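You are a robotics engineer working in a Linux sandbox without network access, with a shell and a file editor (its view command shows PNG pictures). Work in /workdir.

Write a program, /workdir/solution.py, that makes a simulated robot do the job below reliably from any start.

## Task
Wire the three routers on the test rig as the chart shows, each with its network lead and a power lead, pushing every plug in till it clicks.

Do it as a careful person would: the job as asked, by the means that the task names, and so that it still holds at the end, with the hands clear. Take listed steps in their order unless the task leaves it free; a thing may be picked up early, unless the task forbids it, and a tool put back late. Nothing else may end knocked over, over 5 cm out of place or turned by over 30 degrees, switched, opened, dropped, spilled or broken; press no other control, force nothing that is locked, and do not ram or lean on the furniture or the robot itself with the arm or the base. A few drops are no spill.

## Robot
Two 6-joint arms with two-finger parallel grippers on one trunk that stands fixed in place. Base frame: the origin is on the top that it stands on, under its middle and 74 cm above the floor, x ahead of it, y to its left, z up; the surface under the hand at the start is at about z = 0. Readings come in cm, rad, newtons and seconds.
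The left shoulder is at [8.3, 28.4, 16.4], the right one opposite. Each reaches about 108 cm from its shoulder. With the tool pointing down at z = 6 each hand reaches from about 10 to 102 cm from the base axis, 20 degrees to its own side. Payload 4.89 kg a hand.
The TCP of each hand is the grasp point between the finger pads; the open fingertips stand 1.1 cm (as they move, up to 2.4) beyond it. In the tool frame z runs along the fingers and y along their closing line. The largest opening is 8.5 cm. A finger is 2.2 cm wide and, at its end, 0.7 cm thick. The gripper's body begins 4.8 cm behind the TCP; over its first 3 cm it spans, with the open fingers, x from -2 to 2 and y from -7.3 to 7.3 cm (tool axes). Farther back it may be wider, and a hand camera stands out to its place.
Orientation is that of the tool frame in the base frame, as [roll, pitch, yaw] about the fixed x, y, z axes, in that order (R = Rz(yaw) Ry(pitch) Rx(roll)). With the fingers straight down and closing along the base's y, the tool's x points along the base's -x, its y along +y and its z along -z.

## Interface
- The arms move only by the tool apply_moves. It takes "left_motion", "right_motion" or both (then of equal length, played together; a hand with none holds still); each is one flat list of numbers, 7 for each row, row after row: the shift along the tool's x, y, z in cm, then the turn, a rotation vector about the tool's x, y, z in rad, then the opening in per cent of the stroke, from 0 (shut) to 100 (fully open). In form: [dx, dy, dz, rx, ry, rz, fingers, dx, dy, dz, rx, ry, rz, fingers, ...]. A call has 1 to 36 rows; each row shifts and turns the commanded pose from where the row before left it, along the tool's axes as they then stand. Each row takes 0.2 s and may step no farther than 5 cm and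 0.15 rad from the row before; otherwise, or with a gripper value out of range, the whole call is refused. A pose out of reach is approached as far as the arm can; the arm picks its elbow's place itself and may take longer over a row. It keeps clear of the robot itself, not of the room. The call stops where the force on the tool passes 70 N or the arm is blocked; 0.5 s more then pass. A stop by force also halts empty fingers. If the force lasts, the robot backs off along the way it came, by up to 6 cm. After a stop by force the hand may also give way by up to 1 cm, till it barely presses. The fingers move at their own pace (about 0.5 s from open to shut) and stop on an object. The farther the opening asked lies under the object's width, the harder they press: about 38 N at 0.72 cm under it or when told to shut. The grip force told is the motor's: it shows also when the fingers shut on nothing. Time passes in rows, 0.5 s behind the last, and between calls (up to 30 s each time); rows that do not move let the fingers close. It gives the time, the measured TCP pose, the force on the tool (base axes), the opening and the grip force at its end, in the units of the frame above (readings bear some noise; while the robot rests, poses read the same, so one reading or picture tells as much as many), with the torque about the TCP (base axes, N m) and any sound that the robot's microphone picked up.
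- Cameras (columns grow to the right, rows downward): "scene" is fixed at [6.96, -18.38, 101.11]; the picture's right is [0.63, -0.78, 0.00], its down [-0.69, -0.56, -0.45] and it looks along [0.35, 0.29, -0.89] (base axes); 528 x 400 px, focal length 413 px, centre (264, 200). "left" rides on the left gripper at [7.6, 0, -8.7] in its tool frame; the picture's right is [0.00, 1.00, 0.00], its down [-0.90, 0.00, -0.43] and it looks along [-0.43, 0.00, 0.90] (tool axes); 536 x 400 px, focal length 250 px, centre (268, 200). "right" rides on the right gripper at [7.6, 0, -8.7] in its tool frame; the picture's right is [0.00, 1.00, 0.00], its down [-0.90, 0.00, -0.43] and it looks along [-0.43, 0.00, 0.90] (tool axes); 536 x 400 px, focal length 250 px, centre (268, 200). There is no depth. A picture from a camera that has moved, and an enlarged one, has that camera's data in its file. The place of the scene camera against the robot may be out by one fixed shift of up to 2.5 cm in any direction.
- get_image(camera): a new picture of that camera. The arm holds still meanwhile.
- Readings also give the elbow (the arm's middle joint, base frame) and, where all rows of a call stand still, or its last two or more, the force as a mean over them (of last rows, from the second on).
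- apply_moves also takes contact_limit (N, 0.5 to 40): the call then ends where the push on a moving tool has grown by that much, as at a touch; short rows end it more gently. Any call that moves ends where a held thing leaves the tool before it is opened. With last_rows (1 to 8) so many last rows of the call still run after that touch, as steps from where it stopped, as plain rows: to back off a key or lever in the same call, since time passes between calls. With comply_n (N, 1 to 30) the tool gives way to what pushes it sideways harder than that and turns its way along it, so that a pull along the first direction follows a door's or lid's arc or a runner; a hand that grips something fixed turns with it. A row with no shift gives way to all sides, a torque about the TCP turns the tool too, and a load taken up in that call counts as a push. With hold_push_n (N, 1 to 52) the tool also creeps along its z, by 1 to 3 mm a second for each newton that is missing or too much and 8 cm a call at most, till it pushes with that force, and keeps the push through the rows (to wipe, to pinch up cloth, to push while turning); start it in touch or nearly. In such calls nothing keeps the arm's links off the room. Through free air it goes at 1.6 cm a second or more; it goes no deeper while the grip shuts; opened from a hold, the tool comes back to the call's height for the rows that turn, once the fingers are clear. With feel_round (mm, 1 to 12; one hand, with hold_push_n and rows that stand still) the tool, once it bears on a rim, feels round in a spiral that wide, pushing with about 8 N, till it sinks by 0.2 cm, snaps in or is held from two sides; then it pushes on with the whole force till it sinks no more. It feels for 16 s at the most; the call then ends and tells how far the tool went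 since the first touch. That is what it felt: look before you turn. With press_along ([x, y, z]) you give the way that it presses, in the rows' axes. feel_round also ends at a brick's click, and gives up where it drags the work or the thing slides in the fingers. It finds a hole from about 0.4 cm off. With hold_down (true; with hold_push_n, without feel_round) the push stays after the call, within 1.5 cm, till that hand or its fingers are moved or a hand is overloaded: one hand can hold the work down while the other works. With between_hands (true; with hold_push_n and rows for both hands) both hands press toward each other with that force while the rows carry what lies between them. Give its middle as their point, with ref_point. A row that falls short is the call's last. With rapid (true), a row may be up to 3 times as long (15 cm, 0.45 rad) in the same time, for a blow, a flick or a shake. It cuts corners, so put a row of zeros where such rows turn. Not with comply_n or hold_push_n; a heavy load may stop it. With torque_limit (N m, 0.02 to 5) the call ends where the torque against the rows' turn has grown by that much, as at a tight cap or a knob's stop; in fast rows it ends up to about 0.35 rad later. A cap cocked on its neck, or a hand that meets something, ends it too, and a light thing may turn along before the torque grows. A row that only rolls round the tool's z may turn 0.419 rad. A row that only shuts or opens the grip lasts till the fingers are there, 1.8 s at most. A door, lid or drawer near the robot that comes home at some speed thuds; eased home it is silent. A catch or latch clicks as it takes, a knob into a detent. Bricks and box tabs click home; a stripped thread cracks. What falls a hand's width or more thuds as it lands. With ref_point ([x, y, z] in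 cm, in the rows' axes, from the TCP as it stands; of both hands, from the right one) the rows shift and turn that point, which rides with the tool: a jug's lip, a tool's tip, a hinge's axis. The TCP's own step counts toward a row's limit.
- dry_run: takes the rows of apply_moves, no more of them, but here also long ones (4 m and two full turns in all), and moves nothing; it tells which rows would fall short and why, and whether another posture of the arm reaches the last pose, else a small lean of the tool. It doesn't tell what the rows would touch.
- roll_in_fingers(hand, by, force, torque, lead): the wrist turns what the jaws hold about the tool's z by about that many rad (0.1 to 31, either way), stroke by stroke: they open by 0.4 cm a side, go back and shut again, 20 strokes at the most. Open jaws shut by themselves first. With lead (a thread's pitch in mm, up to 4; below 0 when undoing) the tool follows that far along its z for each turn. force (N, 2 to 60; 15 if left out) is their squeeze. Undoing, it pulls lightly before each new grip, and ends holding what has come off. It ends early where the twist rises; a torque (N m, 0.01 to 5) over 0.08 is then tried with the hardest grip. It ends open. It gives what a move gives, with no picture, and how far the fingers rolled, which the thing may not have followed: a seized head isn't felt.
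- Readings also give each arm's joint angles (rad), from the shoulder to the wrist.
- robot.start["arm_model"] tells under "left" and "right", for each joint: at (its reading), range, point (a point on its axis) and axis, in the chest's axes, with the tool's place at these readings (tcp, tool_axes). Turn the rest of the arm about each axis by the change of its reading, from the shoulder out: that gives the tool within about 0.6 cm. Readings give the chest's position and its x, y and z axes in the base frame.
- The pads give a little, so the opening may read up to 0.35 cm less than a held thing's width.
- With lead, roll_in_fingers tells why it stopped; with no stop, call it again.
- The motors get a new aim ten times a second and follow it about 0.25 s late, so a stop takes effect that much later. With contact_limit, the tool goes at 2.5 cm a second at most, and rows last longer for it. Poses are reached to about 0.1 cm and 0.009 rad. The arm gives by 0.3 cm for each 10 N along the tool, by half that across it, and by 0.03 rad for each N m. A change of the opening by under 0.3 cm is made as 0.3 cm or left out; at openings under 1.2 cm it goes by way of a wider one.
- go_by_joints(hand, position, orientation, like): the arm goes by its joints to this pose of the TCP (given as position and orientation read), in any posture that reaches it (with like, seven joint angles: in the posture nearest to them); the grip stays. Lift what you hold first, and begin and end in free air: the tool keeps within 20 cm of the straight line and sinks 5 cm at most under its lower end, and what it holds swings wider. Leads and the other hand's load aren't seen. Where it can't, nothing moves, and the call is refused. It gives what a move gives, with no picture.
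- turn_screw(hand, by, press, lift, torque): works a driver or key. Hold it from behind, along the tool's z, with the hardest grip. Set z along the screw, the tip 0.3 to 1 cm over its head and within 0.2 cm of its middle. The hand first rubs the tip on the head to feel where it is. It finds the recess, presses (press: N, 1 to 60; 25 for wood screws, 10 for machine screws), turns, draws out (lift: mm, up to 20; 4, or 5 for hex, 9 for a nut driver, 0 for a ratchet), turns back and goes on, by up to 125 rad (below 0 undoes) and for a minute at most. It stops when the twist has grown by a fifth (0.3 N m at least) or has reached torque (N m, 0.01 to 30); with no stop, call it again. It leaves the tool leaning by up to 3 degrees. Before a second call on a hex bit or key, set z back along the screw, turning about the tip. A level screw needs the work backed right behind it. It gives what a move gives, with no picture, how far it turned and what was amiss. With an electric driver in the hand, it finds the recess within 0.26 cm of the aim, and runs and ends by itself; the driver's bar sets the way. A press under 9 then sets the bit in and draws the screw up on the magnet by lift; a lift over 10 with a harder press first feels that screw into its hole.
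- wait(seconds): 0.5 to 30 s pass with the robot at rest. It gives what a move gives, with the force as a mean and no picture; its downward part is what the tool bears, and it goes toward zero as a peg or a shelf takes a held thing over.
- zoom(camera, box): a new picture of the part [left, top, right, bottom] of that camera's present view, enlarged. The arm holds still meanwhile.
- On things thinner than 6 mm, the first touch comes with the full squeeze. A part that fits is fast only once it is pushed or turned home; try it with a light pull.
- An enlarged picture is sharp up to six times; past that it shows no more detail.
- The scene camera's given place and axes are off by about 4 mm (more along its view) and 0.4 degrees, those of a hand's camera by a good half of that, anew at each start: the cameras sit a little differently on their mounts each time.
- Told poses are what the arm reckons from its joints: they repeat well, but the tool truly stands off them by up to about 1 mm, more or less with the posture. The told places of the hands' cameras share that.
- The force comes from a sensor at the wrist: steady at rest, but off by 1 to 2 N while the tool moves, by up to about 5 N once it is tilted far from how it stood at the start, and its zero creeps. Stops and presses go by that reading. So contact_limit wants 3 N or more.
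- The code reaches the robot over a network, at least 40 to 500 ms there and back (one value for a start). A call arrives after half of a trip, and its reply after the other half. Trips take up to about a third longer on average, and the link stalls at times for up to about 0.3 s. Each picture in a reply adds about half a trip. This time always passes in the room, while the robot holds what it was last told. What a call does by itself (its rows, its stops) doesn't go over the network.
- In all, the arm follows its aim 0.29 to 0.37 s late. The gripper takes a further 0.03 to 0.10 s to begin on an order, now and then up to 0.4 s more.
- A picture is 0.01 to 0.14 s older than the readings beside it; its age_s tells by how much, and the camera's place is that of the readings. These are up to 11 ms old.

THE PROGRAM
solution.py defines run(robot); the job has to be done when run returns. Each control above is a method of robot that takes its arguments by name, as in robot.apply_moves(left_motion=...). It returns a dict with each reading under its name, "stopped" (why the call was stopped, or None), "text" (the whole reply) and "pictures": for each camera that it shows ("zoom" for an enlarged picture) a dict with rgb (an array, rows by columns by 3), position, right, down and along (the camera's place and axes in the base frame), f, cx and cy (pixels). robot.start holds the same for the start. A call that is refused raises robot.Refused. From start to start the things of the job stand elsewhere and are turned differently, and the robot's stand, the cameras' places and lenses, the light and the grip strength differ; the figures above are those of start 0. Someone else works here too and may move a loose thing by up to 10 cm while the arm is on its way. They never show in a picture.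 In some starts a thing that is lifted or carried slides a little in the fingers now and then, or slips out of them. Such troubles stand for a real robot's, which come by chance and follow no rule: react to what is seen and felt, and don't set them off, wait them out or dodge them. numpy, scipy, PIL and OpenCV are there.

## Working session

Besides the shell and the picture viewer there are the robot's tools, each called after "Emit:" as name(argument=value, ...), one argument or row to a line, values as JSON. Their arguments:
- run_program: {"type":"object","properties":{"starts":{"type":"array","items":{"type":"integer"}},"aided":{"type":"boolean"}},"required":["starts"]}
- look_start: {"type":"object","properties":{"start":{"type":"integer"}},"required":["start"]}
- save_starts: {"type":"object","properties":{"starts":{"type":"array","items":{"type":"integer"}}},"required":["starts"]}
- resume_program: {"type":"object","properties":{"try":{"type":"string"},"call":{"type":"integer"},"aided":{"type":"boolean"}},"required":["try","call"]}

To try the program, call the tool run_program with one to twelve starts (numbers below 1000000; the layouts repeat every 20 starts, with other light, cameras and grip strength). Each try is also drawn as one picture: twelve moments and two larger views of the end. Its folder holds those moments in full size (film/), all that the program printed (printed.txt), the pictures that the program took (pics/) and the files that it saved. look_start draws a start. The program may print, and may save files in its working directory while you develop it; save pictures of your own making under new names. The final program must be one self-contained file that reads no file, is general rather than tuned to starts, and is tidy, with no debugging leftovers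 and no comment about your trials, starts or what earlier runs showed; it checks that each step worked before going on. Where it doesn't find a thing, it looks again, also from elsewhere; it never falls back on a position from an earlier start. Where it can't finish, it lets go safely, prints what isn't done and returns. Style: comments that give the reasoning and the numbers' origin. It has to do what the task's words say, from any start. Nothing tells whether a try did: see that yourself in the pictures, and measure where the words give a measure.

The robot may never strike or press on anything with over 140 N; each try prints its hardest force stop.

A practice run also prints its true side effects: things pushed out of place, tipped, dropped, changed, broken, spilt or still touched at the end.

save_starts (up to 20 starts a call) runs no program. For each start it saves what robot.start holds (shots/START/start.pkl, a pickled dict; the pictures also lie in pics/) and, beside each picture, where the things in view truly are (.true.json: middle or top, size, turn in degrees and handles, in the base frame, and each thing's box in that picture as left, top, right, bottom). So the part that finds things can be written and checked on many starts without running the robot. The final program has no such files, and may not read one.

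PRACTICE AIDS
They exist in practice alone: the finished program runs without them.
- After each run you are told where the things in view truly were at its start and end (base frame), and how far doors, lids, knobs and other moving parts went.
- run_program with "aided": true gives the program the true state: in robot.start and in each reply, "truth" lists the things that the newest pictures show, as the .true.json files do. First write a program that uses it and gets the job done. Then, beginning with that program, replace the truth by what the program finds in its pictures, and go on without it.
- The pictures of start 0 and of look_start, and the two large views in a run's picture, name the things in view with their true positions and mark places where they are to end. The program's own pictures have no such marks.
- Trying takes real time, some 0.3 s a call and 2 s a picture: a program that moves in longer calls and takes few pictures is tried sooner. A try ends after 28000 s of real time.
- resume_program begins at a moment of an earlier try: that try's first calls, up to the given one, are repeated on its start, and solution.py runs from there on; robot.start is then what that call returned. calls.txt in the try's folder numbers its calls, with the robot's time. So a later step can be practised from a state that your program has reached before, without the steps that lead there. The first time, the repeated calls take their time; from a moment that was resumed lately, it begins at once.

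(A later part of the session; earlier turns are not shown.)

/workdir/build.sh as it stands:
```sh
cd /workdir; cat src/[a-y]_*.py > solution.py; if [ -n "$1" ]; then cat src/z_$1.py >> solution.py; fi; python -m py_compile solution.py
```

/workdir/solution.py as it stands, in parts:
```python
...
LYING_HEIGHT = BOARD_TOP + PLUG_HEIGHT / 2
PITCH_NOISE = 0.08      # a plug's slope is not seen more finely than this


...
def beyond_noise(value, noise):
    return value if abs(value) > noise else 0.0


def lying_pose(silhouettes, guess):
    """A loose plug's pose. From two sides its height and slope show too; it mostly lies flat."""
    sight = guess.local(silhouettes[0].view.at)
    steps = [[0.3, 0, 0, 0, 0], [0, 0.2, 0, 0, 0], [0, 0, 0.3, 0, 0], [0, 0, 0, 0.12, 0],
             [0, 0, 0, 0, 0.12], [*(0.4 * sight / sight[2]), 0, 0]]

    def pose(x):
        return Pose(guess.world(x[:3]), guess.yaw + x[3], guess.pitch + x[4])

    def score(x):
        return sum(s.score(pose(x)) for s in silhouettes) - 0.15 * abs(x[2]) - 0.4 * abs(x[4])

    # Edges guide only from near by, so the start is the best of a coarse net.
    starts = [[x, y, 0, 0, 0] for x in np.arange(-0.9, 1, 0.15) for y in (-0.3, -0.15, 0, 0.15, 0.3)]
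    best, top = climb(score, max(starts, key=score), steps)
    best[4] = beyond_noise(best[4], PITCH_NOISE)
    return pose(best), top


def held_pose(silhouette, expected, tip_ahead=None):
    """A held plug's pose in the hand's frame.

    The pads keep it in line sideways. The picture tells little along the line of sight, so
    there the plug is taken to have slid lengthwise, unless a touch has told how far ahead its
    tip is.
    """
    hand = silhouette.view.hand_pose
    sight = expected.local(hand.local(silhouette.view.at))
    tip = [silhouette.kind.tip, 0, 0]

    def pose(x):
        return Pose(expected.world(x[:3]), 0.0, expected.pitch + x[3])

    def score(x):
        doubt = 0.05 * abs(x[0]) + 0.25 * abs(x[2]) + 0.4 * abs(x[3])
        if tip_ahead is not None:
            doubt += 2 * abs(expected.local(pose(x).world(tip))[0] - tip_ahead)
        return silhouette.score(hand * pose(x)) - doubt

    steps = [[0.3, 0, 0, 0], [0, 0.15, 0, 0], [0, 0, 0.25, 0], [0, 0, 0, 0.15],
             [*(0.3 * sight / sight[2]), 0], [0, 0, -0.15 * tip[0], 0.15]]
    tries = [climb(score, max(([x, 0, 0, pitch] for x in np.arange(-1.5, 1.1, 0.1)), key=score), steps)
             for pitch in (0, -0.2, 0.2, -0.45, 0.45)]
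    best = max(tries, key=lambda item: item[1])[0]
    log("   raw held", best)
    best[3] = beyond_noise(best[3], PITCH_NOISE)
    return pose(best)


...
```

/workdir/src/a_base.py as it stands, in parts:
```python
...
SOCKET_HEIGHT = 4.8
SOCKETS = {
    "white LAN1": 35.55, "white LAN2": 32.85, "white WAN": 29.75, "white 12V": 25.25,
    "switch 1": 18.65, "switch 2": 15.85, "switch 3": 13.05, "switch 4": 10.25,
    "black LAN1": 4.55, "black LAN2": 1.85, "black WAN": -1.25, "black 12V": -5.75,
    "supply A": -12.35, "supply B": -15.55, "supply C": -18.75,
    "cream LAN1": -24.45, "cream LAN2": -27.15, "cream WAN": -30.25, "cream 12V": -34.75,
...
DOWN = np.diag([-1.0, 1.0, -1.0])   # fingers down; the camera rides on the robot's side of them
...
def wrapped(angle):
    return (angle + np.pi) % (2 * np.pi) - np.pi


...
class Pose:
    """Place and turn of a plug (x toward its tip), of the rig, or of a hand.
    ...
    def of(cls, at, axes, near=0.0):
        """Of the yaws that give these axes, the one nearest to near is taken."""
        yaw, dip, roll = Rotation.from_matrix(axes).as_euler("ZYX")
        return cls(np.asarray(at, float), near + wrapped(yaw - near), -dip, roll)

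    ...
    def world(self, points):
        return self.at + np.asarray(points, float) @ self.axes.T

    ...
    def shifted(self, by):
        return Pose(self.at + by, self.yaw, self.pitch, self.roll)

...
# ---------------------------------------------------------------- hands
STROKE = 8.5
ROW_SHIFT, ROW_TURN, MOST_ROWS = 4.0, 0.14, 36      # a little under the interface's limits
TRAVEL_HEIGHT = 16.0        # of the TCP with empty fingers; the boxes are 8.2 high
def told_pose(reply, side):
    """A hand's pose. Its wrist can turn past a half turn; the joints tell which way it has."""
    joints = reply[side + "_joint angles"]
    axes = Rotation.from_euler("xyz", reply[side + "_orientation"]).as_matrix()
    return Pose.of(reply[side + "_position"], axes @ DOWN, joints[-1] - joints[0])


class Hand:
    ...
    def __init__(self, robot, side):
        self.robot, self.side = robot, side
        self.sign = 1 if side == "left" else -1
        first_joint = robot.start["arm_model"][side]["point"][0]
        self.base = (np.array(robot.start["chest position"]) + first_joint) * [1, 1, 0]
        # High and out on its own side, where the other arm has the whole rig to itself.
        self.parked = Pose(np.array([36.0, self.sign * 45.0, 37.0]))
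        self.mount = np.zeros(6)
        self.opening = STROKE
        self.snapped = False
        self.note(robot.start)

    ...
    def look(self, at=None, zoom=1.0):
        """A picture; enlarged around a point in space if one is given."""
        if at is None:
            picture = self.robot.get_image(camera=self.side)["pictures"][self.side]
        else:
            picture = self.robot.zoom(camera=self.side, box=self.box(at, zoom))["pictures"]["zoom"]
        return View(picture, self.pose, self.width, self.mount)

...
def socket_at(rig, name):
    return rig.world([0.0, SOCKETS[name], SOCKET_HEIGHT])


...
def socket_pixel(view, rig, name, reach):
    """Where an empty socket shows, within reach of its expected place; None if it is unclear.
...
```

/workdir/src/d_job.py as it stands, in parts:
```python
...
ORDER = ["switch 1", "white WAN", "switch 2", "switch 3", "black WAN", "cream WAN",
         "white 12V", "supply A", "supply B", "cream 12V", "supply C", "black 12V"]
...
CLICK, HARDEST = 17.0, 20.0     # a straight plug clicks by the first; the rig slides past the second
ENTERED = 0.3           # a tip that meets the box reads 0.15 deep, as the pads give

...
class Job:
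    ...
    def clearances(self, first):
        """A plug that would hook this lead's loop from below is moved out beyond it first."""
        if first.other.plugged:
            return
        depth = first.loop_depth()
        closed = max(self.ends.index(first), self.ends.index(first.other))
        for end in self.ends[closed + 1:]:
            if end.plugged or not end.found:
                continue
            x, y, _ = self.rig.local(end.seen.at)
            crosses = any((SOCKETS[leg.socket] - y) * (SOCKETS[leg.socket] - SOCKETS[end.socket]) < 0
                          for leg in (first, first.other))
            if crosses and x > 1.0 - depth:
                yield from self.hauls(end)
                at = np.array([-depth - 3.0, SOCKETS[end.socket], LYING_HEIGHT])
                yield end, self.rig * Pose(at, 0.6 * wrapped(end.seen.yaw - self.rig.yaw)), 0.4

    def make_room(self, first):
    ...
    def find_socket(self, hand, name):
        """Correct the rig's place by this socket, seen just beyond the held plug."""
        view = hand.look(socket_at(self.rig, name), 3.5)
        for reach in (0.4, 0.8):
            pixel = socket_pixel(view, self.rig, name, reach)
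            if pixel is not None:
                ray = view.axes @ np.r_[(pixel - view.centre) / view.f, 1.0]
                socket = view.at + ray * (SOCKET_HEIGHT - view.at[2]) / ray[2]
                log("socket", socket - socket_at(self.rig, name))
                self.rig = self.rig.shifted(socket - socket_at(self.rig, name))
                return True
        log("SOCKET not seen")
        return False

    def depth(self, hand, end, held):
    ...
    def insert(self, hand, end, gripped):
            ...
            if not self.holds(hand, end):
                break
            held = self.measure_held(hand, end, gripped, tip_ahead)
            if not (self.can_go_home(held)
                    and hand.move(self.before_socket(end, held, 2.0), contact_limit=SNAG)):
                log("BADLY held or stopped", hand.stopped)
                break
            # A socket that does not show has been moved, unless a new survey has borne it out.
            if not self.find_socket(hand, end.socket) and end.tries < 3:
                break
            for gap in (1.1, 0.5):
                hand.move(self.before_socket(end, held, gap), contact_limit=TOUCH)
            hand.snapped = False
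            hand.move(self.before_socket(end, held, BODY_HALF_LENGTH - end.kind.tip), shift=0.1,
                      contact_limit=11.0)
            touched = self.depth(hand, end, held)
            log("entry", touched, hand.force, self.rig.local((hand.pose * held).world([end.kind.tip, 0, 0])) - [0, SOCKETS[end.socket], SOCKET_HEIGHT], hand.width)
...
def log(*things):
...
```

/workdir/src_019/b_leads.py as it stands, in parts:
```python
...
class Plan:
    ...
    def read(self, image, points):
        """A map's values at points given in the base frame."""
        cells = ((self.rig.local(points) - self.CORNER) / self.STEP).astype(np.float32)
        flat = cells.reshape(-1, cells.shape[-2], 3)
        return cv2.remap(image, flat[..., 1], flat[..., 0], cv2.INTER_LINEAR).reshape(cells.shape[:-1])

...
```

```bash
cd /workdir && python - <<'EOF'
p='src/a_base.py'; s=open(p).read()
s=s.replace('''    joints = reply[side + "_joint angles"]
    axes = Rotation.from_euler("xyz", reply[side + "_orientation"]).as_matrix()
    return Pose.of(reply[side + "_position"], axes @ DOWN, joints[-1] - joints[0])
''','''    joints = reply[side + "_joint angles"]
    wound = (joints[-1] - joints[0]) * SIGNS[side]      # the arms are mirror images
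    axes = Rotation.from_euler("xyz", reply[side + "_orientation"]).as_matrix()
    return Pose.of(reply[side + "_position"], axes @ DOWN, wound)
''')
s=s.replace('''STROKE = 8.5
''','''SIGNS = {"left": 1, "right": -1}
STROKE = 8.5
''')
s=s.replace('''        self.sign = 1 if side == "left" else -1
''','''        self.sign = SIGNS[side]
''')
open(p,'w').write(s)
p='src/d_job.py'; s=open(p).read()
s=s.replace('''                at = np.array([-depth - 3.0, SOCKETS[end.socket], LYING_HEIGHT])
                yield end, self.rig * Pose(at, 0.6 * wrapped(end.seen.yaw - self.rig.yaw)), 0.4
''','''                at = self.rig.world([-depth - 3.5, y, LYING_HEIGHT])
                yield end, Pose(at, end.seen.yaw), 0.4
''')
open(p,'w').write(s)
EOF
sh build.sh; grep -n -A48 "close switch 3 left 0.00 \[26.01" runs/023_start0/printed.txt | cut -c1-150;  grep -h "inspect" runs/023_start*/printed.txt | sort | awk '{print $2,$3,$4,$5-$6,$7}' | column -c 200; grep -c "SOCKET not" runs/023_start*/printed.txt
```

```text
58:close switch 3 left 0.00 [26.01 18.84 2.00] 0.52 -> [26.10 18.93 2.39] 0.57 0.00 score 14.92 7.68 0.99
59-down [-0.01 -0.07 0.04] [-0.70 -0.30 0.50] None
60-grip 1.52 [-0.50 -0.10 0.60]
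61-   raw held [0.00 0.04 -0.00 0.09]
62-socket [0.06 0.01 0.00]
63-entry 0.28 [-1.80 0.10 0.10] [0.28 0.01 0.04] 1.52
64-  push 0.29 [-10.30 1.80 5.30] -0.10 False
65-  push 0.29 [-10.20 1.50 5.10] -0.10 False
66-  push 0.28 [-13.70 1.80 6.60] -0.11 False
67-NO CLICK
68-   raw held [0.07 0.03 -0.04 0.08]
69-socket [-0.00 -0.01 -0.00]
70-entry 0.49 [-1.40 -0.60 -3.30] [0.49 0.03 -0.18] 1.52
71-  push 0.50 [-7.40 -1.50 -1.10] -0.01 False
72-  push 0.61 [-13.00 -0.50 0.40] -0.02 False
73-  push 0.65 [-14.10 -0.70 0.70] -0.02 False
74-  push 0.68 [-15.10 -0.70 1.10] -0.02 False
75-  push 0.72 [-17.00 1.50 1.90] -0.02 False
76-  push 0.76 [-15.70 -0.90 1.30] 0.02 False
77-  push 0.77 [-20.70 -0.40 2.50] 0.02 False
78-  push 0.96 [-14.00 -1.30 1.60] -0.05 False
79-  push 0.97 [-15.40 -1.00 1.90] -0.06 False
80-  push 1.34 [-8.80 -0.60 -1.10] -0.05 True
81-PLUGGED switch 3 1.35 [-0.90 -0.20 -3.70]
82-board [0.00 0.00 0.00] 0.25
83-survey black WAN 0 0 {'black WAN': (-11.6, -12.9, -75), 'cream WAN': (-12.7, -35.5, -95), 'white 12V': (-16.1, 31.1, 90), 'supply A': (-16.1, -21.2
84-close black WAN right 0.00 [33.34 -7.01 2.00] -1.31 -> [33.33 -7.32 2.04] -1.37 0.00 score 13.82 8.05 0.97
85-down [0.04 0.01 0.06] [0.20 0.00 1.70] None
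86-grip 1.48 [0.40 0.00 2.00]
87-   raw held [0.03 -0.02 -0.04 0.02]
88-socket [-0.02 -0.06 -0.00]
89-entry 0.92 [-0.40 0.30 1.20] [0.92 0.02 -0.02] 1.48
90-  push 0.91 [-7.40 -1.90 2.80] -0.03 False
91-  push 0.94 [-14.50 -2.20 3.80] -0.03 False
92-  push 0.97 [-15.40 -2.30 3.80] -0.03 False
93-  push 1.32 [-8.10 -2.10 1.90] -0.03 True
94-PLUGGED black WAN 1.36 [-0.80 -0.90 0.70]
95-board [0.00 0.19 0.00] 0.50
96-survey cream WAN 0 0 {'cream WAN': (-12.7, -34.0, -80), 'white 12V': (-16.2, 31.1, 90), 'supply A': (-16.1, -21.2, -90), 'supply B': (-19.2, -31.1,
97-close cream WAN right 0.00 [32.24 -28.16 2.00] -1.40 -> [32.22 -28.18 1.99] -1.44 0.00 score 13.84 7.86 0.99
98-down [0.04 0.08 0.03] [-0.20 -0.30 1.40] None
99-grip 1.52 [0.10 -0.30 1.50]
100-   raw held [-0.02 -0.04 -0.01 0.04]
101-socket [0.05 -0.01 0.00]
102-entry 0.84 [0.00 0.10 0.70] [0.84 -0.01 -0.06] 1.48
103-  push 0.84 [-8.10 0.00 1.90] -0.02 False
104-  push 0.84 [-11.50 -1.70 4.60] -0.02 False
105-  push 0.86 [-12.80 0.10 5.00] -0.02 False
106-  push 0.92 [-14.60 -1.60 6.10] -0.02 False
runs/023_start0/printed.txt:0
runs/023_start1/printed.txt:0
runs/023_start13/printed.txt:1
runs/023_start6/printed.txt:0bash: column: command not found
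```

```bash
cd /workdir && python - <<'EOF'
p='src/b_leads.py'; s=open(p).read()
s=s.replace('''PITCH_NOISE = 0.08      # a plug's slope is not seen more finely than this
''','')
s=s.replace('''    best[4] = beyond_noise(best[4], PITCH_NOISE)
''','''    best[4] = beyond_noise(best[4], 0.08)       # a slope is not seen more finely than this
''')
s=s.replace('''    best[3] = beyond_noise(best[3], PITCH_NOISE)
''','''    best[3] = beyond_noise(best[3] - 0.03, 0.045)   # a level plug reads 0.03, give or take 0.04
''')
open(p,'w').write(s)
p='src/d_job.py'; s=open(p).read()
s=s.replace('ENTERED = 0.3           #','ENTERED = 0.22          #')
s=s.replace('''        """Correct the rig's place by this socket, seen just beyond the held plug."""
        view = hand.look(socket_at(self.rig, name), 3.5)
        for reach in (0.4, 0.8):
            pixel = socket_pixel(view, self.rig, name, reach)
            if pixel is not None:
                ray = view.axes @ np.r_[(pixel - view.centre) / view.f, 1.0]
                socket = view.at + ray * (SOCKET_HEIGHT - view.at[2]) / ray[2]
                log("socket", socket - socket_at(self.rig, name))
                self.rig = self.rig.shifted(socket - socket_at(self.rig, name))
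                return True
        log("SOCKET not seen")
        return False
''','''        """Correct the rig's place by this socket or, if it is too dark, by the nearest spare one."""
        spare = min((s for s in SOCKETS if s not in ORDER), key=lambda s: abs(SOCKETS[s] - SOCKETS[name]))
        for socket in (name, spare):
            view = hand.look(socket_at(self.rig, socket), 3.5)
            for reach in (0.4, 0.8):
                pixel = socket_pixel(view, self.rig, socket, reach)
                if pixel is not None:
                    ray = view.axes @ np.r_[(pixel - view.centre) / view.f, 1.0]
                    seen = view.at + ray * (SOCKET_HEIGHT - view.at[2]) / ray[2]
                    log("socket", socket, seen - socket_at(self.rig, socket))
                    self.rig = self.rig.shifted(seen - socket_at(self.rig, socket))
                    return True
            log("SOCKET not seen", socket)
        return False
''')
s=s.replace("and end.tries < 3:","and end.tries < 2:")
open(p,'w').write(s)
EOF
sh build.sh; grep -h "inspect" runs/023_start*/printed.txt | sort | awk '{printf "%s %s %s d%.2f %s | ", $2,$3,$4,$5-$6,$7}'
```

```text
black 12V 0.00 d0.00 0.88 | black 12V 0.05 d0.14 0.80 | black 12V 0.15 d0.03 0.92 | black 12V 0.30 d0.43 0.77 | black WAN 0.00 d0.00 0.96 | black WAN 0.05 d0.05 0.91 | black WAN 0.05 d0.09 0.94 | black WAN 0.10 d0.23 0.92 | cream 12V 0.25 d0.34 0.77 | cream WAN 0.00 d0.00 0.99 | cream WAN 0.05 d0.00 0.87 | cream WAN 0.10 d0.48 0.88 | cream WAN 0.10 d0.34 0.88 | supply A 0.10 d0.41 0.93 | supply A 0.20 d0.51 0.77 | supply A 0.25 d0.64 0.89 | supply A 0.25 d0.93 0.84 | supply C 0.10 d0.35 0.93 | supply C 0.25 d0.42 0.80 | supply C 0.30 d0.99 0.79 | switch 1 -0.10 d0.38 0.98 | switch 1 -0.10 d0.33 0.97 | switch 1 -0.15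 d0.49 0.92 | switch 1 0.00 d0.00 0.95 | switch 2 -0.05 d0.12 0.94 | switch 2 -0.10 d0.18 0.94 | switch 2 0.00 d0.00 0.97 | switch 3 -0.05 d0.08 0.96 | switch 3 -0.05 d0.12 0.98 | switch 3 -0.10 d0.11 0.96 | switch 3 0.00 d0.00 0.93 | white 12V -0.30 d0.74 0.86 | white 12V 0.05 d0.14 0.90 | white 12V 0.05 d0.15 0.94 | white 12V 0.15 d0.15 0.93 | white WAN -0.05 d0.03 0.91 | white WAN -0.05 d0.14 0.91 | white WAN -0.10 d0.22 0.90 | white WAN -0.15 d0.18 0.90 | 
```

Emit:
run_program(
  starts=[1,13,0,6,8,7],
)

```text
start 1: the program ran to its end; ended at 1187 s after 557 calls; force stops 0; side effects: none; picture: runs/024_start1/film.png
truly, at the start (base frame, cm): yellow network lead middle [33.5, 9.9, 1.7]; yellow network plug middle [33.8, 27.2, 2.0], turned -1.0 degrees; yellow network plug middle [33.1, -7.3, 2.0], turned 179.0 degrees; green network lead middle [29.9, -10.0, 1.7]; green network plug middle [30.3, 8.7, 2.0], turned -1.0 degrees; green network plug middle [29.5, -28.8, 2.0], turned 179.0 degrees; red network lead middle [26.9, -3.0, 1.7]; red network plug middle [27.4, 26.8, 2.0], turned -1.0 degrees; red network plug middle [26.2, -32.7, 2.0], turned 179.0 degrees; black power lead middle [23.7, 2.1, 1.6]; black power plug middle [24.3, 28.2, 2.0], turned -1.0 degrees; black power plug middle [23.2, -24.0, 2.0], turned 179.0 degrees; black power lead middle [20.3, -7.8, 1.6]; black power plug middle [20.9, 18.2, 2.0], turned -1.0 degrees; black power plug middle [19.8, -33.9, 2.0], turned 179.0 degrees; black power lead middle [17.5, -0.8, 1.6]
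truly, at the end (base frame, cm): yellow network lead middle [31.4, 18.3, 3.9]; yellow network plug middle [39.3, 26.5, 4.8], turned -89.0 degrees; yellow network plug middle [39.0, 15.6, 4.8], turned -93.0 degrees; green network lead middle [29.6, 4.4, 3.1]; green network plug middle [39.0, 12.7, 4.8], turned -93.0 degrees; green network plug middle [38.6, -4.4, 4.8], turned -91.0 degrees; red network lead middle [27.7, -11.3, 2.8]; red network plug middle [38.9, 9.8, 4.8], turned -90.0 degrees; red network plug middle [38.0, -33.3, 4.8], turned -94.0 degrees; black power lead middle [29.1, 3.7, 3.3]; black power plug middle [39.0, 22.1, 4.8], turned -90.0 degrees; black power plug middle [38.3, -15.5, 4.8], turned -92.0 degrees; black power lead middle [24.9, -13.9, 2.8]; black power plug middle [38.3, -8.9, 4.8], turned -91.0 degrees; black power plug middle [38.2, -18.7, 4.8], turned -92.0 degrees; black power lead middle [24.7, -29.9, 2.7]
33.50 2.00] -1.57 0.66
board [0.09 0.09 0.00] 0.00
survey cream 12V 1 0 {'cream 12V': (-8.5, -34.0, -85), 'supply C': (-20.9, 16.6, 100), 'black 12V': (-18.0, 26.7, 85)}
close cream 12V right 0.00 [30.63 -36.91 2.00] -1.48 -> [30.50 -36.65 2.14] -1.45 -0.22 score 10.93 6.66 0.88
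down [-0.03 0.01 -0.01] [-0.80 1.00 -0.20] None
grip 1.20 [-0.80 0.90 0.40]
   raw held [0.02 0.02 -0.02 0.10]
socket cream 12V [0.01 -0.02 0.00]
entry 0.53 [-0.40 0.70 0.50] [0.53 0.02 -0.05] 1.20
  push 0.52 [-8.10 1.40 3.20] -0.09 False
  push 0.53 [-11.10 0.50 3.80] -0.09 False
  push 0.58 [-14.00 2.00 4.50] -0.09 False
  push 0.61 [-15.60 2.00 4.30] -0.09 False
  push 0.93 [-9.00 1.60 2.30] -0.08 True
PLUGGED cream 12V 0.93 [-1.20 0.90 -0.50]
board [0.09 0.09 0.00] 0.00
survey supply C 0 0 {'supply C': (-19.8, 9.4, 95), 'black 12V': (-18.0, 26.7, 85)}
close supply C right 0.00 [20.15 6.62 2.00] 1.66 -> [20.13 6.76 1.93] 1.64 0.00 score 12.36 8.98 0.91
down [-0.04 0.03 0.02] [-0.40 1.00 0.60] None
grip 1.20 [-0.30 0.70 0.60]
   raw held [0.10 0.00 -0.05 0.04]
socket supply C [-0.00 0.00 0.00]
entry 0.56 [-10.60 0.20 -0.40] [0.56 0.02 -0.12] 1.20
  push 0.64 [-12.90 -0.50 0.60] -0.00 False
  push 0.66 [-14.20 -0.60 0.70] -0.00 False
  push 0.71 [-17.00 0.90 1.40] -0.01 False
  push 0.91 [-7.80 1.70 -1.90] 0.04 False
  push 1.11 [-10.90 0.80 1.00] 0.04 True
PLUGGED supply C 1.11 [-0.90 1.10 -2.80]
board [0.09 -0.38 0.00] 0.00
survey black 12V 0 0 {'black 12V': (-18.0, 26.6, 85)}
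close black 12V left 0.00 [22.29 23.79 2.00] 1.48 -> [22.18 24.20 1.98] 1.51 0.00 score 12.99 9.25 0.92
down [-0.01 0.03 0.01] [0.80 0.70 -0.70] None
grip 1.20 [0.70 1.00 -0.40]
   raw held [0.00 -0.04 0.00 0.02]
socket black 12V [-0.00 -0.09 0.00]
entry 0.55 [0.60 0.90 -0.80] [0.55 0.02 -0.06] 1.20
  push 0.54 [-5.60 2.10 1.50] -0.01 False
  push 0.56 [-10.50 -0.10 1.90] -0.02 False
  push 0.61 [-13.20 1.30 2.70] -0.02 False
  push 0.95 [-7.40 0.30 1.20] -0.02 True
PLUGGED black 12V 0.97 [-0.40 0.40 -0.50]
board [0.09 0.19 0.00] 0.00
inspect cream 12V 0.15 3.00 2.68 0.86
inspect cream WAN 0.00 1.92 1.92 0.83
inspect supply C 0.25 2.67 1.90 0.87
inspect supply B 0.20 2.38 1.64 0.86
inspect supply A 0.20 2.24 1.62 0.84
inspect black 12V 0.30 2.10 1.86 0.85
inspect black WAN 0.10 2.62 2.32 0.86
inspect switch 3 -0.05 5.48 5.45 0.98
inspect switch 2 0.05 4.50 4.41 0.95
inspect switch 1 -0.10 3.87 3.70 0.92
inspect white 12V 0.25 4.94 4.42 0.95
inspect white WAN 0.05 5.34 5.27 0.96
All twelve plugs are home.

start 13: the program ran to its end; ended at 1274 s after 588 calls; force stops 0; side effects: none; picture: runs/024_start13/film.png
truly, at the start (base frame, cm): yellow network lead middle [33.0, 0.1, 1.7]; yellow network plug middle [32.9, 17.4, 2.0], turned 1.0 degrees; yellow network plug middle [33.2, -17.1, 2.0], turned -179.0 degrees; green network lead middle [30.0, -19.9, 1.7]; green network plug middle [29.8, -1.1, 2.0], turned 1.0 degrees; green network plug middle [30.2, -38.6, 2.0], turned -179.0 degrees; red network lead middle [26.8, -12.9, 1.7]; red network plug middle [26.5, 16.8, 2.0], turned 1.0 degrees; red network plug middle [27.0, -42.7, 2.0], turned -179.0 degrees; black power lead middle [23.4, -7.9, 1.6]; black power plug middle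 [23.3, 18.1, 2.0], turned 1.0 degrees; black power plug middle [23.7, -34.0, 2.0], turned -179.0 degrees; black power lead middle [20.3, -18.0, 1.6]; black power plug middle [20.1, 8.1, 2.0], turned 1.0 degrees; black power plug middle [20.6, -44.1, 2.0], turned -179.0 degrees; black power lead middle [17.3, -11.0, 1.6]
truly, at the end (base frame, cm): yellow network lead middle [29.4, 11.5, 3.2]; yellow network plug middle [38.3, 17.0, 4.8], turned -90.0 degrees; yellow network plug middle [38.4, 5.8, 4.8], turned -88.0 degrees; green network lead middle [29.2, -5.5, 3.1]; green network plug middle [38.4, 3.1, 4.8], turned -91.0 degrees; green network plug middle [38.5, -14.0, 4.8], turned -89.0 degrees; red network lead middle [28.1, -21.2, 2.7]; red network plug middle [38.5, 0.2, 4.8], turned -87.0 degrees; red network plug middle [38.8, -42.9, 4.8], turned -92.0 degrees; black power lead middle [28.6, -6.2, 3.2]; black power plug middle [38.2, 12.4, 4.8], turned -88.0 degrees; black power plug middle [38.5, -25.1, 4.8], turned -91.0 degrees; black power lead middle [25.1, -23.7, 2.8]; black power plug middle [38.5, -18.5, 4.8], turned -89.0 degrees; black power plug middle [38.5, -28.3, 4.8], turned -90.0 degrees; black power lead middle [25.3, -39.9, 2.8]
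[-0.70 0.30 -0.70] None
grip 1.19 [-1.00 0.00 -0.50]
lay down at [-9.00 -34.50 2.00] -1.57 0.47
board [-0.09 0.00 0.00] 0.25
survey cream 12V 1 0 {'cream 12V': (-9.1, -34.7, -90), 'supply C': (-19.2, 15.8, 100), 'black 12V': (-18.6, 28.7, 95)}
close cream 12V right 0.00 [30.99 -47.53 2.00] -1.57 -> [31.05 -47.52 2.17] -1.51 -0.21 score 10.36 6.00 0.88
down [0.00 -0.04 0.03] [0.70 -0.30 0.50] None
grip 1.19 [0.70 -0.30 0.70]
   raw held [0.02 -0.01 -0.05 0.04]
socket cream 12V [0.01 -0.02 0.00]
entry 0.55 [-0.30 -0.60 0.20] [0.55 0.03 -0.07] 1.19
  push 0.54 [-7.00 -1.70 2.10] -0.02 False
  push 0.60 [-15.20 -1.70 3.60] -0.02 False
  push 0.89 [-7.80 -0.70 1.10] -0.02 True
PLUGGED cream 12V 0.89 [-1.10 -0.20 -0.70]
board [-0.09 0.09 0.00] 0.25
survey supply C 0 0 {'supply C': (-18.3, 9.8, 95), 'black 12V': (-18.6, 28.7, 95)}
close supply C right 0.00 [21.32 -3.10 2.00] 1.66 -> [21.28 -2.89 1.95] 1.63 0.00 score 11.20 7.89 0.80
down [-0.02 0.01 -0.01] [0.30 0.00 0.40] None
grip 1.19 [0.50 -0.10 0.50]
   raw held [0.05 -0.02 -0.00 0.01]
socket supply C [-0.02 0.01 0.00]
entry 0.55 [-0.60 -0.10 0.00] [0.55 0.00 -0.08] 1.19
  push 0.54 [-7.50 0.80 3.00] -0.01 False
  push 0.63 [-14.80 -0.80 4.50] -0.02 False
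  push 0.67 [-16.70 -1.50 4.80] -0.02 False
  push 0.98 [-7.70 -1.30 1.60] -0.01 True
PLUGGED supply C 0.98 [-0.60 -0.40 -0.60]
board [-0.09 0.00 0.00] 0.25
survey black 12V 0 0 {'black 12V': (-18.6, 28.7, 95)}
close black 12V right 0.00 [20.83 15.76 2.00] 1.66 -> [20.71 15.80 1.95] 1.64 0.00 score 10.34 6.84 0.71
down [0.01 -0.03 0.07] [0.30 0.10 0.20] None
grip 1.19 [0.20 -0.30 0.00]
   raw held [0.14 -0.02 0.00 0.05]
socket black 12V [-0.01 0.01 0.00]
entry 0.61 [-0.40 -0.10 0.00] [0.61 0.01 -0.12] 1.19
  push 0.60 [-6.90 -1.80 2.60] -0.01 False
  push 0.62 [-12.80 -0.50 3.80] -0.02 False
  push 0.65 [-15.00 -1.40 4.60] -0.02 False
  push 0.68 [-15.90 -1.00 4.80] -0.02 False
  push 1.09 [-8.60 -0.30 3.20] -0.02 True
PLUGGED black 12V 1.09 [-1.30 -0.20 0.40]
board [0.00 0.09 0.00] 0.50
inspect cream 12V -0.05 4.49 4.46 0.84
inspect cream WAN 0.05 3.73 3.72 0.91
inspect supply C 0.20 4.30 3.81 0.87
inspect supply B 0.20 4.02 3.89 0.88
inspect supply A 0.25 3.71 2.88 0.86
inspect black 12V 0.10 4.79 4.64 0.86
inspect black WAN 0.10 5.97 5.80 0.97
inspect switch 3 0.05 3.69 3.62 0.94
inspect switch 2 0.05 5.01 4.98 0.97
inspect switch 1 0.00 3.84 3.84 0.90
inspect white 12V 0.25 3.35 2.83 0.87
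inspect white WAN 0.00 6.67 6.67 0.98
All twelve plugs are home.

start 0: the program ran to its end; ended at 791 s after 435 calls; force stops 0; side effects: none; picture: runs/024_start0/film.png
truly, at the start (base frame, cm): yellow network lead middle [38.4, 18.8, 1.7]; yellow network plug middle [38.4, 36.0, 2.0], turned 0.0 degrees; yellow network plug middle [38.4, 1.5, 2.0], turned -180.0 degrees; green network lead middle [35.2, -1.3, 1.7]; green network plug middle [35.2, 17.5, 2.0], turned 0.0 degrees; green network plug middle [35.2, -20.0, 2.0], turned -180.0 degrees; red network lead middle [32.0, 5.7, 1.7]; red network plug middle [32.0, 35.5, 2.0], turned 0.0 degrees; red network plug middle [32.0, -24.0, 2.0], turned -180.0 degrees; black power lead middle [28.7, 10.8, 1.6]; black power plug middle [28.8, 36.8, 2.0], turned 0.0 degrees; black power plug middle [28.8, -15.3, 2.0], turned 180.0 degrees; black power lead middle [25.5, 0.7, 1.6]; black power plug middle [25.6, 26.8, 2.0], turned 0.0 degrees; black power plug middle [25.6, -25.3, 2.0], turned 180.0 degrees; black power lead middle [22.6, 7.8, 1.6]
truly, at the end (base frame, cm): yellow network lead middle [34.8, 30.3, 3.2]; yellow network plug middle [43.8, 35.6, 4.8], turned -92.0 degrees; yellow network plug middle [43.8, 24.4, 4.8], turned -90.0 degrees; green network lead middle [34.6, 13.2, 3.1]; green network plug middle [43.8, 21.7, 4.8], turned -92.0 degrees; green network plug middle [43.7, 4.5, 4.8], turned -90.0 degrees; red network lead middle [33.0, -2.7, 2.8]; red network plug middle [43.8, 18.8, 4.8], turned -87.0 degrees; red network plug middle [43.8, -24.4, 4.8], turned -91.0 degrees; black power lead middle [33.9, 12.3, 2.9]; black power plug middle [43.6,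 31.0, 4.8], turned -89.0 degrees; black power plug middle [43.6, -6.5, 4.7], turned -91.0 degrees; black power lead middle [30.4, -5.3, 2.7]; black power plug middle [43.7, 0.1, 4.7], turned -90.0 degrees; black power plug middle [43.7, -9.8, 4.8], turned -90.0 degrees; black power lead middle [30.4, -21.1, 2.7]
-90), 'supply C': (-22.4, 28.1, 90), 'black 12V': (-19.4, 20.0, 90)}
close cream 12V right 0.00 [22.73 -18.27 2.00] -1.57 -> [22.60 -18.42 2.00] -1.57 0.00 score 12.32 8.88 0.91
down [-0.04 -0.02 0.04] [0.00 0.30 1.60] None
grip 1.20 [0.20 0.20 2.20]
   raw held [-0.03 -0.02 -0.01 0.02]
socket cream 12V [0.03 0.01 0.00]
entry 0.34 [1.50 -0.20 1.20] [0.34 -0.03 -0.03] 1.20
  push 0.35 [-6.30 -2.30 3.40] -0.01 False
  push 0.46 [-11.00 -1.40 4.10] -0.01 False
  push 0.49 [-12.70 0.40 4.20] -0.02 False
  push 0.56 [-14.80 -0.70 4.80] -0.02 False
  push 0.58 [-15.30 -1.00 5.10] -0.02 False
  push 0.99 [-7.70 -0.80 2.40] -0.01 True
PLUGGED cream 12V 0.99 [0.20 -0.20 0.70]
board [-0.09 0.09 0.00] 0.25
survey supply C 0 0 {'supply C': (-20.9, 9.5, 100), 'black 12V': (-19.4, 20.0, 90)}
close supply C left 0.00 [24.15 15.35 2.00] 1.75 -> [23.97 15.39 2.00] 1.75 0.00 score 11.73 8.36 0.93
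down [0.04 0.02 -0.02] [-0.50 -0.20 0.10] None
grip 1.20 [-0.50 0.10 0.20]
   raw held [0.05 0.03 -0.09 0.06]
socket supply C [-0.01 0.05 0.00]
entry 0.52 [-1.20 -0.80 -0.10] [0.52 -0.01 -0.13] 1.20
  push 0.52 [-7.20 -1.10 1.20] -0.02 False
  push 0.55 [-13.90 1.10 2.50] -0.03 False
  push 0.57 [-14.70 0.90 2.40] -0.03 False
  push 0.91 [-8.40 1.40 0.80] -0.03 True
PLUGGED supply C 0.96 [-0.90 0.20 -0.30]
board [-0.09 0.00 0.00] 0.25
survey black 12V 0 0 {'black 12V': (-19.4, 19.8, 90)}
close black 12V left 0.00 [25.66 25.72 2.00] 1.57 -> [25.63 25.74 2.02] 1.59 0.00 score 12.30 8.47 0.87
down [0.03 0.03 0.05] [-0.60 -0.30 0.60] None
grip 1.20 [-0.40 0.30 0.60]
   raw held [-0.01 0.00 0.05 0.06]
socket black 12V [-0.03 -0.03 -0.00]
entry 0.37 [-1.70 0.30 0.40] [0.37 -0.01 -0.07] 1.20
  push 0.37 [-6.70 -1.60 -0.50] -0.00 False
  push 0.42 [-15.20 0.30 3.60] -0.01 False
  push 0.44 [-16.30 0.70 3.30] -0.01 False
  push 0.47 [-18.20 -1.40 3.50] -0.01 False
  push 0.50 [-17.10 -1.00 2.60] 0.03 False
  push 0.90 [-9.20 -0.30 0.80] -0.04 True
PLUGGED black 12V 0.91 [2.60 -1.50 -1.10]
board [0.00 0.09 0.00] 0.25
inspect cream 12V 0.25 4.68 4.21 0.89
inspect cream WAN -0.10 5.50 5.22 0.96
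inspect supply C 0.20 4.47 3.82 0.95
inspect supply B 0.20 4.27 4.01 0.96
inspect supply A 0.20 4.57 3.95 0.94
inspect black 12V 0.00 3.73 3.73 0.86
inspect black WAN -0.10 5.72 5.14 0.97
inspect switch 3 -0.05 4.55 4.53 0.97
inspect switch 2 -0.05 3.07 2.99 0.92
inspect switch 1 -0.10 6.08 5.55 0.99
inspect white 12V 0.10 4.83 4.53 0.95
inspect white WAN -0.05 4.76 4.62 0.94
All twelve plugs are home.

start 6: the program ran to its end; ended at 1063 s after 560 calls; force stops 0; side effects: none; picture: runs/024_start6/film.png
truly, at the start (base frame, cm): yellow network lead middle [38.4, -1.2, 1.7]; yellow network plug middle [38.4, 16.0, 2.0], turned 0.0 degrees; yellow network plug middle [38.4, -18.5, 2.0], turned -180.0 degrees; green network lead middle [35.2, -21.2, 1.7]; green network plug middle [35.2, -2.5, 2.0], turned 0.0 degrees; green network plug middle [35.2, -40.0, 2.0], turned -180.0 degrees; red network lead middle [32.0, -14.2, 1.7]; red network plug middle [32.0, 15.5, 2.0], turned 0.0 degrees; red network plug middle [32.0, -44.0, 2.0], turned -180.0 degrees; black power lead middle [28.8, -9.2, 1.6]; black power plug middle [28.8, 16.8, 2.0], turned 0.0 degrees; black power plug middle [28.8, -35.3, 2.0], turned -180.0 degrees; black power lead middle [25.6, -19.2, 1.6]; black power plug middle [25.6, 6.8, 2.0], turned 0.0 degrees; black power plug middle [25.6, -45.3, 2.0], turned -180.0 degrees; black power lead middle [22.6, -12.2, 1.6]
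truly, at the end (base frame, cm): yellow network lead middle [34.8, 10.3, 3.2]; yellow network plug middle [43.8, 15.6, 4.8], turned -92.0 degrees; yellow network plug middle [43.8, 4.4, 4.8], turned -88.0 degrees; green network lead middle [34.6, -6.9, 3.1]; green network plug middle [43.8, 1.7, 4.8], turned -91.0 degrees; green network plug middle [43.8, -15.5, 4.8], turned -90.0 degrees; red network lead middle [33.1, -22.6, 2.8]; red network plug middle [43.8, -1.2, 4.8], turned -88.0 degrees; red network plug middle [43.9, -44.4, 4.8], turned -93.0 degrees; black power lead middle [33.9, -7.7, 2.9]; black power plug middle [43.7, 11.0, 4.8], turned -89.0 degrees; black power plug middle [43.7, -26.5, 4.8], turned -92.0 degrees; black power lead middle [30.3, -25.2, 2.8]; black power plug middle [43.7, -19.9, 4.8], turned -90.0 degrees; black power plug middle [43.6, -29.7, 4.8], turned -90.0 degrees; black power lead middle [30.5, -41.2, 2.8]
.8, 28.5, 95)}
close supply C right 0.00 [26.63 -13.04 2.00] 1.48 -> [26.42 -13.08 1.98] 1.48 0.00 score 9.15 6.22 0.70
down [0.02 -0.04 -0.02] [-0.10 -0.70 0.20] None
grip 1.20 [0.10 -0.50 0.00]
   raw held [-0.04 0.05 -0.01 -0.01]
socket supply C [-0.01 -0.00 0.00]
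entry 0.38 [1.60 -0.60 -1.30] [0.38 -0.01 -0.03] 1.20
  push 0.37 [-3.90 -1.00 0.20] -0.00 False
  push 0.51 [-10.30 -2.00 2.40] -0.01 False
  push 0.55 [-12.20 -3.60 2.80] -0.01 False
  push 0.58 [-14.50 -2.10 3.90] -0.01 False
  push 0.60 [-15.30 -2.20 3.90] -0.01 False
  push 0.99 [-8.20 -2.50 1.50] -0.01 True
PLUGGED supply C 1.00 [-1.10 -0.60 -1.00]
board [-0.19 -0.09 0.00] 0.25
survey black 12V 0 0 {'black 12V': (-18.8, 28.5, 95)}
close black 12V right 0.00 [26.38 14.48 2.00] 1.66 -> [26.25 14.58 2.02] 1.64 0.00 score 9.71 6.39 0.60
board [-0.28 -0.19 0.00] 0.25
survey black 12V 1 1 {'black 12V': (-18.8, 28.5, 95)}
close black 12V right 0.00 [26.37 14.51 2.00] 1.66 -> [26.21 14.64 1.93] 1.64 0.00 score 9.67 6.27 0.60
down [-0.07 -0.04 -0.04] [-0.60 0.20 -0.20] None
grip 1.20 [-0.50 0.40 0.00]
   raw held [0.27 0.16 -0.57 0.15]
socket black 12V [-0.08 0.00 0.00]
entry 0.39 [-1.90 -0.10 -1.10] [0.39 -0.01 -0.04] 1.20
  push 0.39 [-8.40 0.20 -1.30] -0.12 False
  push 0.39 [-12.00 -0.90 0.20] -0.12 False
  push 0.39 [-16.90 -1.80 4.10] -0.12 False
  push 0.38 [-19.30 -0.60 4.50] -0.13 False
  push 0.40 [-17.40 -1.40 2.20] -0.09 False
  push 0.36 [-17.60 -0.40 2.00] -0.17 False
  push 0.43 [-17.00 -2.10 2.10] -0.05 False
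  push 0.42 [-18.80 -0.40 1.50] -0.05 False
  push 0.36 [-22.20 -1.80 4.80] -0.21 False
  push 0.39 [-20.70 -0.60 2.80] -0.14 False
NO CLICK
   raw held [-0.07 0.09 -0.01 0.02]
socket black 12V [0.01 0.02 0.00]
entry 0.57 [-1.10 -0.30 -1.30] [0.57 0.02 -0.08] 1.20
  push 0.55 [-7.70 0.20 1.40] -0.01 False
  push 0.58 [-13.50 0.20 3.10] -0.02 False
  push 0.63 [-15.20 -1.90 3.40] -0.02 False
  push 0.96 [-8.20 -0.40 1.60] -0.02 True
PLUGGED black 12V 0.97 [-0.90 -0.60 -0.90]
board [-0.09 -0.19 0.00] 0.25
inspect cream 12V 0.20 4.37 3.34 0.81
inspect cream WAN 0.15 4.60 4.13 0.95
inspect supply C 0.25 4.17 3.17 0.83
inspect supply B 0.15 3.85 3.60 0.82
inspect supply A 0.20 3.43 2.93 0.78
inspect black 12V 0.00 4.51 4.51 0.78
inspect black WAN 0.10 5.75 5.66 0.97
inspect switch 3 -0.10 4.22 4.00 0.96
inspect switch 2 -0.15 3.60 3.38 0.93
inspect switch 1 -0.10 2.31 2.07 0.85
inspect white 12V 0.10 2.21 1.90 0.83
inspect white WAN -0.15 5.83 5.01 0.96
All twelve plugs are home.

start 8: the program ran to its end; ended at 1034 s after 539 calls; force stops 0; side effects: none; picture: runs/024_start8/film.png
truly, at the start (base frame, cm): yellow network lead middle [38.5, 4.0, 1.7]; yellow network plug middle [38.8, 21.2, 2.0], turned -1.0 degrees; yellow network plug middle [38.1, -13.3, 2.0], turned 179.0 degrees; green network lead middle [34.9, -16.0, 1.7]; green network plug middle [35.2, 2.8, 2.0], turned -1.0 degrees; green network plug middle [34.5, -34.7, 2.0], turned 179.0 degrees; red network lead middle [31.8, -8.9, 1.7]; red network plug middle [32.4, 20.9, 2.0], turned -1.0 degrees; red network plug middle [31.2, -38.6, 2.0], turned 179.0 degrees; black power lead middle [28.6, -3.8, 1.6]; black power plug middle [29.2, 22.2, 2.0], turned -1.0 degrees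; black power plug middle [28.2, -29.9, 2.0], turned 179.0 degrees; black power lead middle [25.2, -13.8, 1.6]; black power plug middle [25.8, 12.3, 2.0], turned -1.0 degrees; black power plug middle [24.7, -39.8, 2.0], turned 179.0 degrees; black power lead middle [22.4, -6.7, 1.6]
truly, at the end (base frame, cm): yellow network lead middle [35.1, 15.6, 3.2]; yellow network plug middle [44.2, 20.7, 4.8], turned -93.0 degrees; yellow network plug middle [44.0, 9.5, 4.8], turned -89.0 degrees; green network lead middle [34.5, -1.5, 3.1]; green network plug middle [43.9, 6.8, 4.8], turned -93.0 degrees; green network plug middle [43.6, -10.3, 4.8], turned -91.0 degrees; red network lead middle [32.7, -17.2, 2.8]; red network plug middle [43.8, 3.9, 4.8], turned -90.0 degrees; red network plug middle [43.0, -39.2, 4.8], turned -94.0 degrees; black power lead middle [33.8, -2.4, 2.9]; black power plug middle [43.9, 16.1, 4.8], turned -90.0 degrees; black power plug middle [43.2, -21.4, 4.8], turned -93.0 degrees; black power lead middle [29.8, -19.6, 2.8]; black power plug middle [43.3, -14.8, 4.8], turned -91.0 degrees; black power plug middle [43.1, -24.6, 4.8], turned -92.0 degrees; black power lead middle [29.7, -36.1, 2.8]
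try 0.62 [-9.20 1.90 -1.60] [0.62 0.02 -0.15] 1.22
  push 0.69 [-10.90 1.30 -0.70] -0.02 False
  push 0.71 [-12.00 1.20 -0.80] -0.02 False
  push 0.76 [-15.20 0.60 2.70] -0.02 False
  push 0.78 [-15.70 0.50 0.20] -0.02 False
  push 1.17 [-8.10 2.90 0.00] -0.01 True
PLUGGED cream 12V 1.18 [0.80 3.20 -3.70]
board [-0.09 0.00 0.00] 0.50
survey supply C 0 0 {'supply C': (-20.0, 9.2, 90), 'black 12V': (-19.5, 28.1, 90)}
close supply C right 0.00 [25.04 0.62 2.00] 1.57 -> [25.04 0.54 1.93] 1.60 0.00 score 12.50 8.80 0.88
down [-0.01 0.04 0.06] [0.70 -0.20 1.00] None
grip 1.22 [0.10 -0.20 1.50]
   raw held [0.10 0.08 -0.07 0.04]
SOCKET not seen supply C
SOCKET not seen cream LAN1
lay down at [-9.50 -18.50 2.00] -0.02 0.07
board [-0.09 0.00 0.00] 0.25
survey supply C 1 0 {'supply C': (-9.7, -18.6, -5), 'black 12V': (-19.7, 28.2, 95)}
close supply C right 0.00 [34.74 -27.38 2.00] -0.09 -> [34.83 -27.23 2.00] -0.04 0.00 score 10.63 7.71 0.89
down [0.08 0.02 0.06] [-0.10 0.30 0.90] None
grip 1.22 [0.30 0.30 1.20]
   raw held [0.13 0.09 -0.16 0.00]
socket supply C [0.02 -0.01 -0.00]
entry 0.62 [-0.30 0.00 0.80] [0.62 0.02 -0.10] 1.22
  push 0.63 [-7.50 0.30 3.20] -0.02 False
  push 0.65 [-13.70 0.90 4.60] -0.03 False
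  push 0.68 [-17.30 0.10 5.10] -0.03 False
  push 0.75 [-16.20 0.80 6.30] 0.01 False
  push 1.06 [-7.50 0.40 2.30] 0.02 True
PLUGGED supply C 1.06 [-0.40 -0.20 -0.10]
board [-0.09 0.00 0.00] 0.50
survey black 12V 0 0 {'black 12V': (-19.5, 28.1, 90)}
close black 12V left 0.00 [25.93 19.45 2.00] 1.57 -> [25.78 19.52 1.96] 1.60 0.00 score 11.97 8.43 0.86
down [-0.04 -0.04 -0.08] [0.30 0.30 0.30] None
grip 1.22 [0.50 -0.40 0.00]
   raw held [0.15 0.04 -0.14 0.04]
socket black 12V [-0.03 0.00 0.00]
entry 0.60 [-9.50 2.90 -0.60] [0.60 0.00 -0.16] 1.22
  push 0.62 [-10.80 0.80 -0.80] -0.01 False
  push 0.70 [-13.90 2.50 0.00] -0.01 False
  push 0.72 [-14.80 2.60 0.30] -0.01 False
  push 1.06 [-8.10 1.50 -2.30] -0.01 True
PLUGGED black 12V 1.08 [-0.40 0.10 -3.30]
board [0.00 0.19 0.00] 0.50
inspect cream 12V 0.10 5.16 4.65 0.90
inspect cream WAN 0.00 3.88 3.88 0.91
inspect supply C 0.20 4.78 4.32 0.95
inspect supply B 0.15 4.13 3.98 0.95
inspect supply A 0.20 4.80 4.22 0.93
inspect black 12V 0.05 5.10 4.94 0.91
inspect black WAN 0.00 6.05 6.05 0.98
inspect switch 3 -0.15 4.43 4.13 0.96
inspect switch 2 -0.20 5.23 4.62 0.97
inspect switch 1 -0.05 4.74 4.61 0.94
inspect white 12V 0.10 3.71 3.52 0.90
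inspect white WAN -0.20 5.86 5.02 0.95
All twelve plugs are home.

start 7: the program ran to its end; ended at 898 s after 454 calls; force stops 0; side effects: none; picture: runs/024_start7/film.png
truly, at the start (base frame, cm): yellow network lead middle [38.4, 13.8, 1.7]; yellow network plug middle [38.4, 31.0, 2.0], turned 0.0 degrees; yellow network plug middle [38.4, -3.5, 2.0], turned -180.0 degrees; green network lead middle [35.2, -6.3, 1.7]; green network plug middle [35.2, 12.5, 2.0], turned 0.0 degrees; green network plug middle [35.2, -25.0, 2.0], turned -180.0 degrees; red network lead middle [32.0, 0.7, 1.7]; red network plug middle [32.0, 30.5, 2.0], turned 0.0 degrees; red network plug middle [32.0, -29.0, 2.0], turned -180.0 degrees; black power lead middle [28.7, 5.8, 1.6]; black power plug middle [28.8, 31.8, 2.0], turned 0.0 degrees; black power plug middle [28.8, -20.3, 2.0], turned 180.0 degrees; black power lead middle [25.5, -4.3, 1.6]; black power plug middle [25.6, 21.8, 2.0], turned 0.0 degrees; black power plug middle [25.6, -30.3, 2.0], turned 180.0 degrees; black power lead middle [22.6, 2.8, 1.6]
truly, at the end (base frame, cm): yellow network lead middle [34.8, 25.2, 3.2]; yellow network plug middle [43.7, 30.6, 4.8], turned -91.0 degrees; yellow network plug middle [43.8, 19.4, 4.8], turned -89.0 degrees; green network lead middle [34.6, 8.0, 3.1]; green network plug middle [43.8, 16.7, 4.8], turned -91.0 degrees; green network plug middle [43.8, -0.4, 4.8], turned -90.0 degrees; red network lead middle [33.0, -7.5, 2.7]; red network plug middle [43.7, 13.8, 4.8], turned -87.0 degrees; red network plug middle [43.8, -29.4, 4.8], turned -92.0 degrees; black power lead middle [34.0, 7.3, 3.0]; black power plug middle [43.7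, 26.0, 4.8], turned -89.0 degrees; black power plug middle [43.7, -11.5, 4.8], turned -91.0 degrees; black power lead middle [30.3, -10.4, 2.8]; black power plug middle [43.7, -5.0, 4.8], turned -90.0 degrees; black power plug middle [43.7, -14.8, 4.8], turned -90.0 degrees; black power lead middle [30.4, -26.1, 2.7]
, -90), 'supply C': (-22.4, 28.1, 90), 'black 12V': (-19.4, 20.1, 90)}
close cream 12V right 0.00 [22.80 -23.54 2.00] -1.57 -> [22.60 -23.42 1.96] -1.57 0.00 score 12.03 8.39 0.89
down [0.02 0.03 -0.02] [0.00 -0.50 0.40] None
grip 1.21 [-0.10 -0.10 0.60]
   raw held [0.07 -0.04 0.01 0.02]
socket cream 12V [-0.03 -0.03 0.00]
entry 0.52 [-0.80 -0.30 0.10] [0.52 0.03 -0.06] 1.21
  push 0.51 [-8.10 -0.60 2.00] -0.02 False
  push 0.51 [-11.30 -1.90 2.20] -0.02 False
  push 0.57 [-14.10 -0.30 3.40] -0.03 False
  push 0.60 [-15.70 -0.50 3.40] -0.03 False
  push 0.89 [-8.70 -1.00 1.40] -0.02 True
PLUGGED cream 12V 0.90 [-1.40 -0.60 -0.20]
board [0.09 0.00 0.00] 0.00
survey supply C 0 0 {'supply C': (-20.9, 9.5, 100), 'black 12V': (-19.2, 20.1, 90)}
close supply C right 0.00 [24.02 10.20 2.00] 1.75 -> [23.93 10.42 2.01] 1.76 0.00 score 11.26 8.99 0.90
down [0.04 -0.03 0.01] [-0.80 -0.90 0.00] None
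grip 1.21 [-0.30 -0.60 0.20]
   raw held [0.08 -0.06 0.00 0.03]
socket supply C [0.02 0.02 0.00]
entry 0.41 [0.90 -0.90 -0.50] [0.41 -0.02 -0.09] 1.21
  push 0.40 [-5.10 -3.20 -1.10] -0.00 False
  push 0.47 [-9.80 -3.40 0.40] -0.01 False
  push 0.52 [-12.60 -3.90 3.40] -0.01 False
  push 0.59 [-15.50 -3.30 4.50] -0.01 False
  push 0.61 [-16.50 -2.90 4.30] -0.01 False
  push 1.02 [-8.10 -3.50 2.20] -0.00 True
PLUGGED supply C 1.02 [0.10 -0.90 -2.40]
board [0.00 0.00 0.00] 0.00
survey black 12V 0 0 {'black 12V': (-19.2, 20.1, 90)}
close black 12V left 0.00 [25.66 20.84 2.00] 1.57 -> [25.61 20.79 2.12] 1.57 0.00 score 11.83 8.87 0.87
down [0.05 -0.02 0.05] [-0.30 -0.60 0.60] None
grip 1.21 [-0.60 0.00 3.30]
   raw held [0.01 -0.04 -0.10 0.01]
socket black 12V [-0.04 0.03 0.00]
entry 0.47 [-1.00 -0.60 0.00] [0.47 -0.02 -0.01] 1.21
  push 0.46 [-7.90 0.70 3.80] -0.02 False
  push 0.51 [-13.30 1.20 4.90] -0.02 False
  push 0.56 [-15.70 0.20 5.30] -0.02 False
  push 0.57 [-16.60 0.10 5.40] -0.02 False
  push 0.96 [-9.40 1.40 3.50] -0.02 True
PLUGGED black 12V 0.97 [-1.60 0.20 2.30]
board [0.09 0.00 0.00] 0.00
inspect cream 12V -0.05 4.54 4.43 0.87
inspect cream WAN 0.00 5.23 5.23 0.96
inspect supply C 0.30 4.03 3.08 0.90
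inspect supply B 0.30 4.12 3.39 0.92
inspect supply A 0.30 4.66 3.76 0.91
inspect black 12V 0.20 4.43 3.51 0.88
inspect black WAN 0.10 6.04 5.45 0.98
inspect switch 3 0.00 4.42 4.42 0.94
inspect switch 2 0.05 4.36 4.36 0.95
inspect switch 1 0.05 6.20 5.99 0.98
inspect white 12V 0.30 5.20 4.23 0.94
inspect white WAN 0.05 5.51 5.38 0.95
All twelve plugs are home.
```

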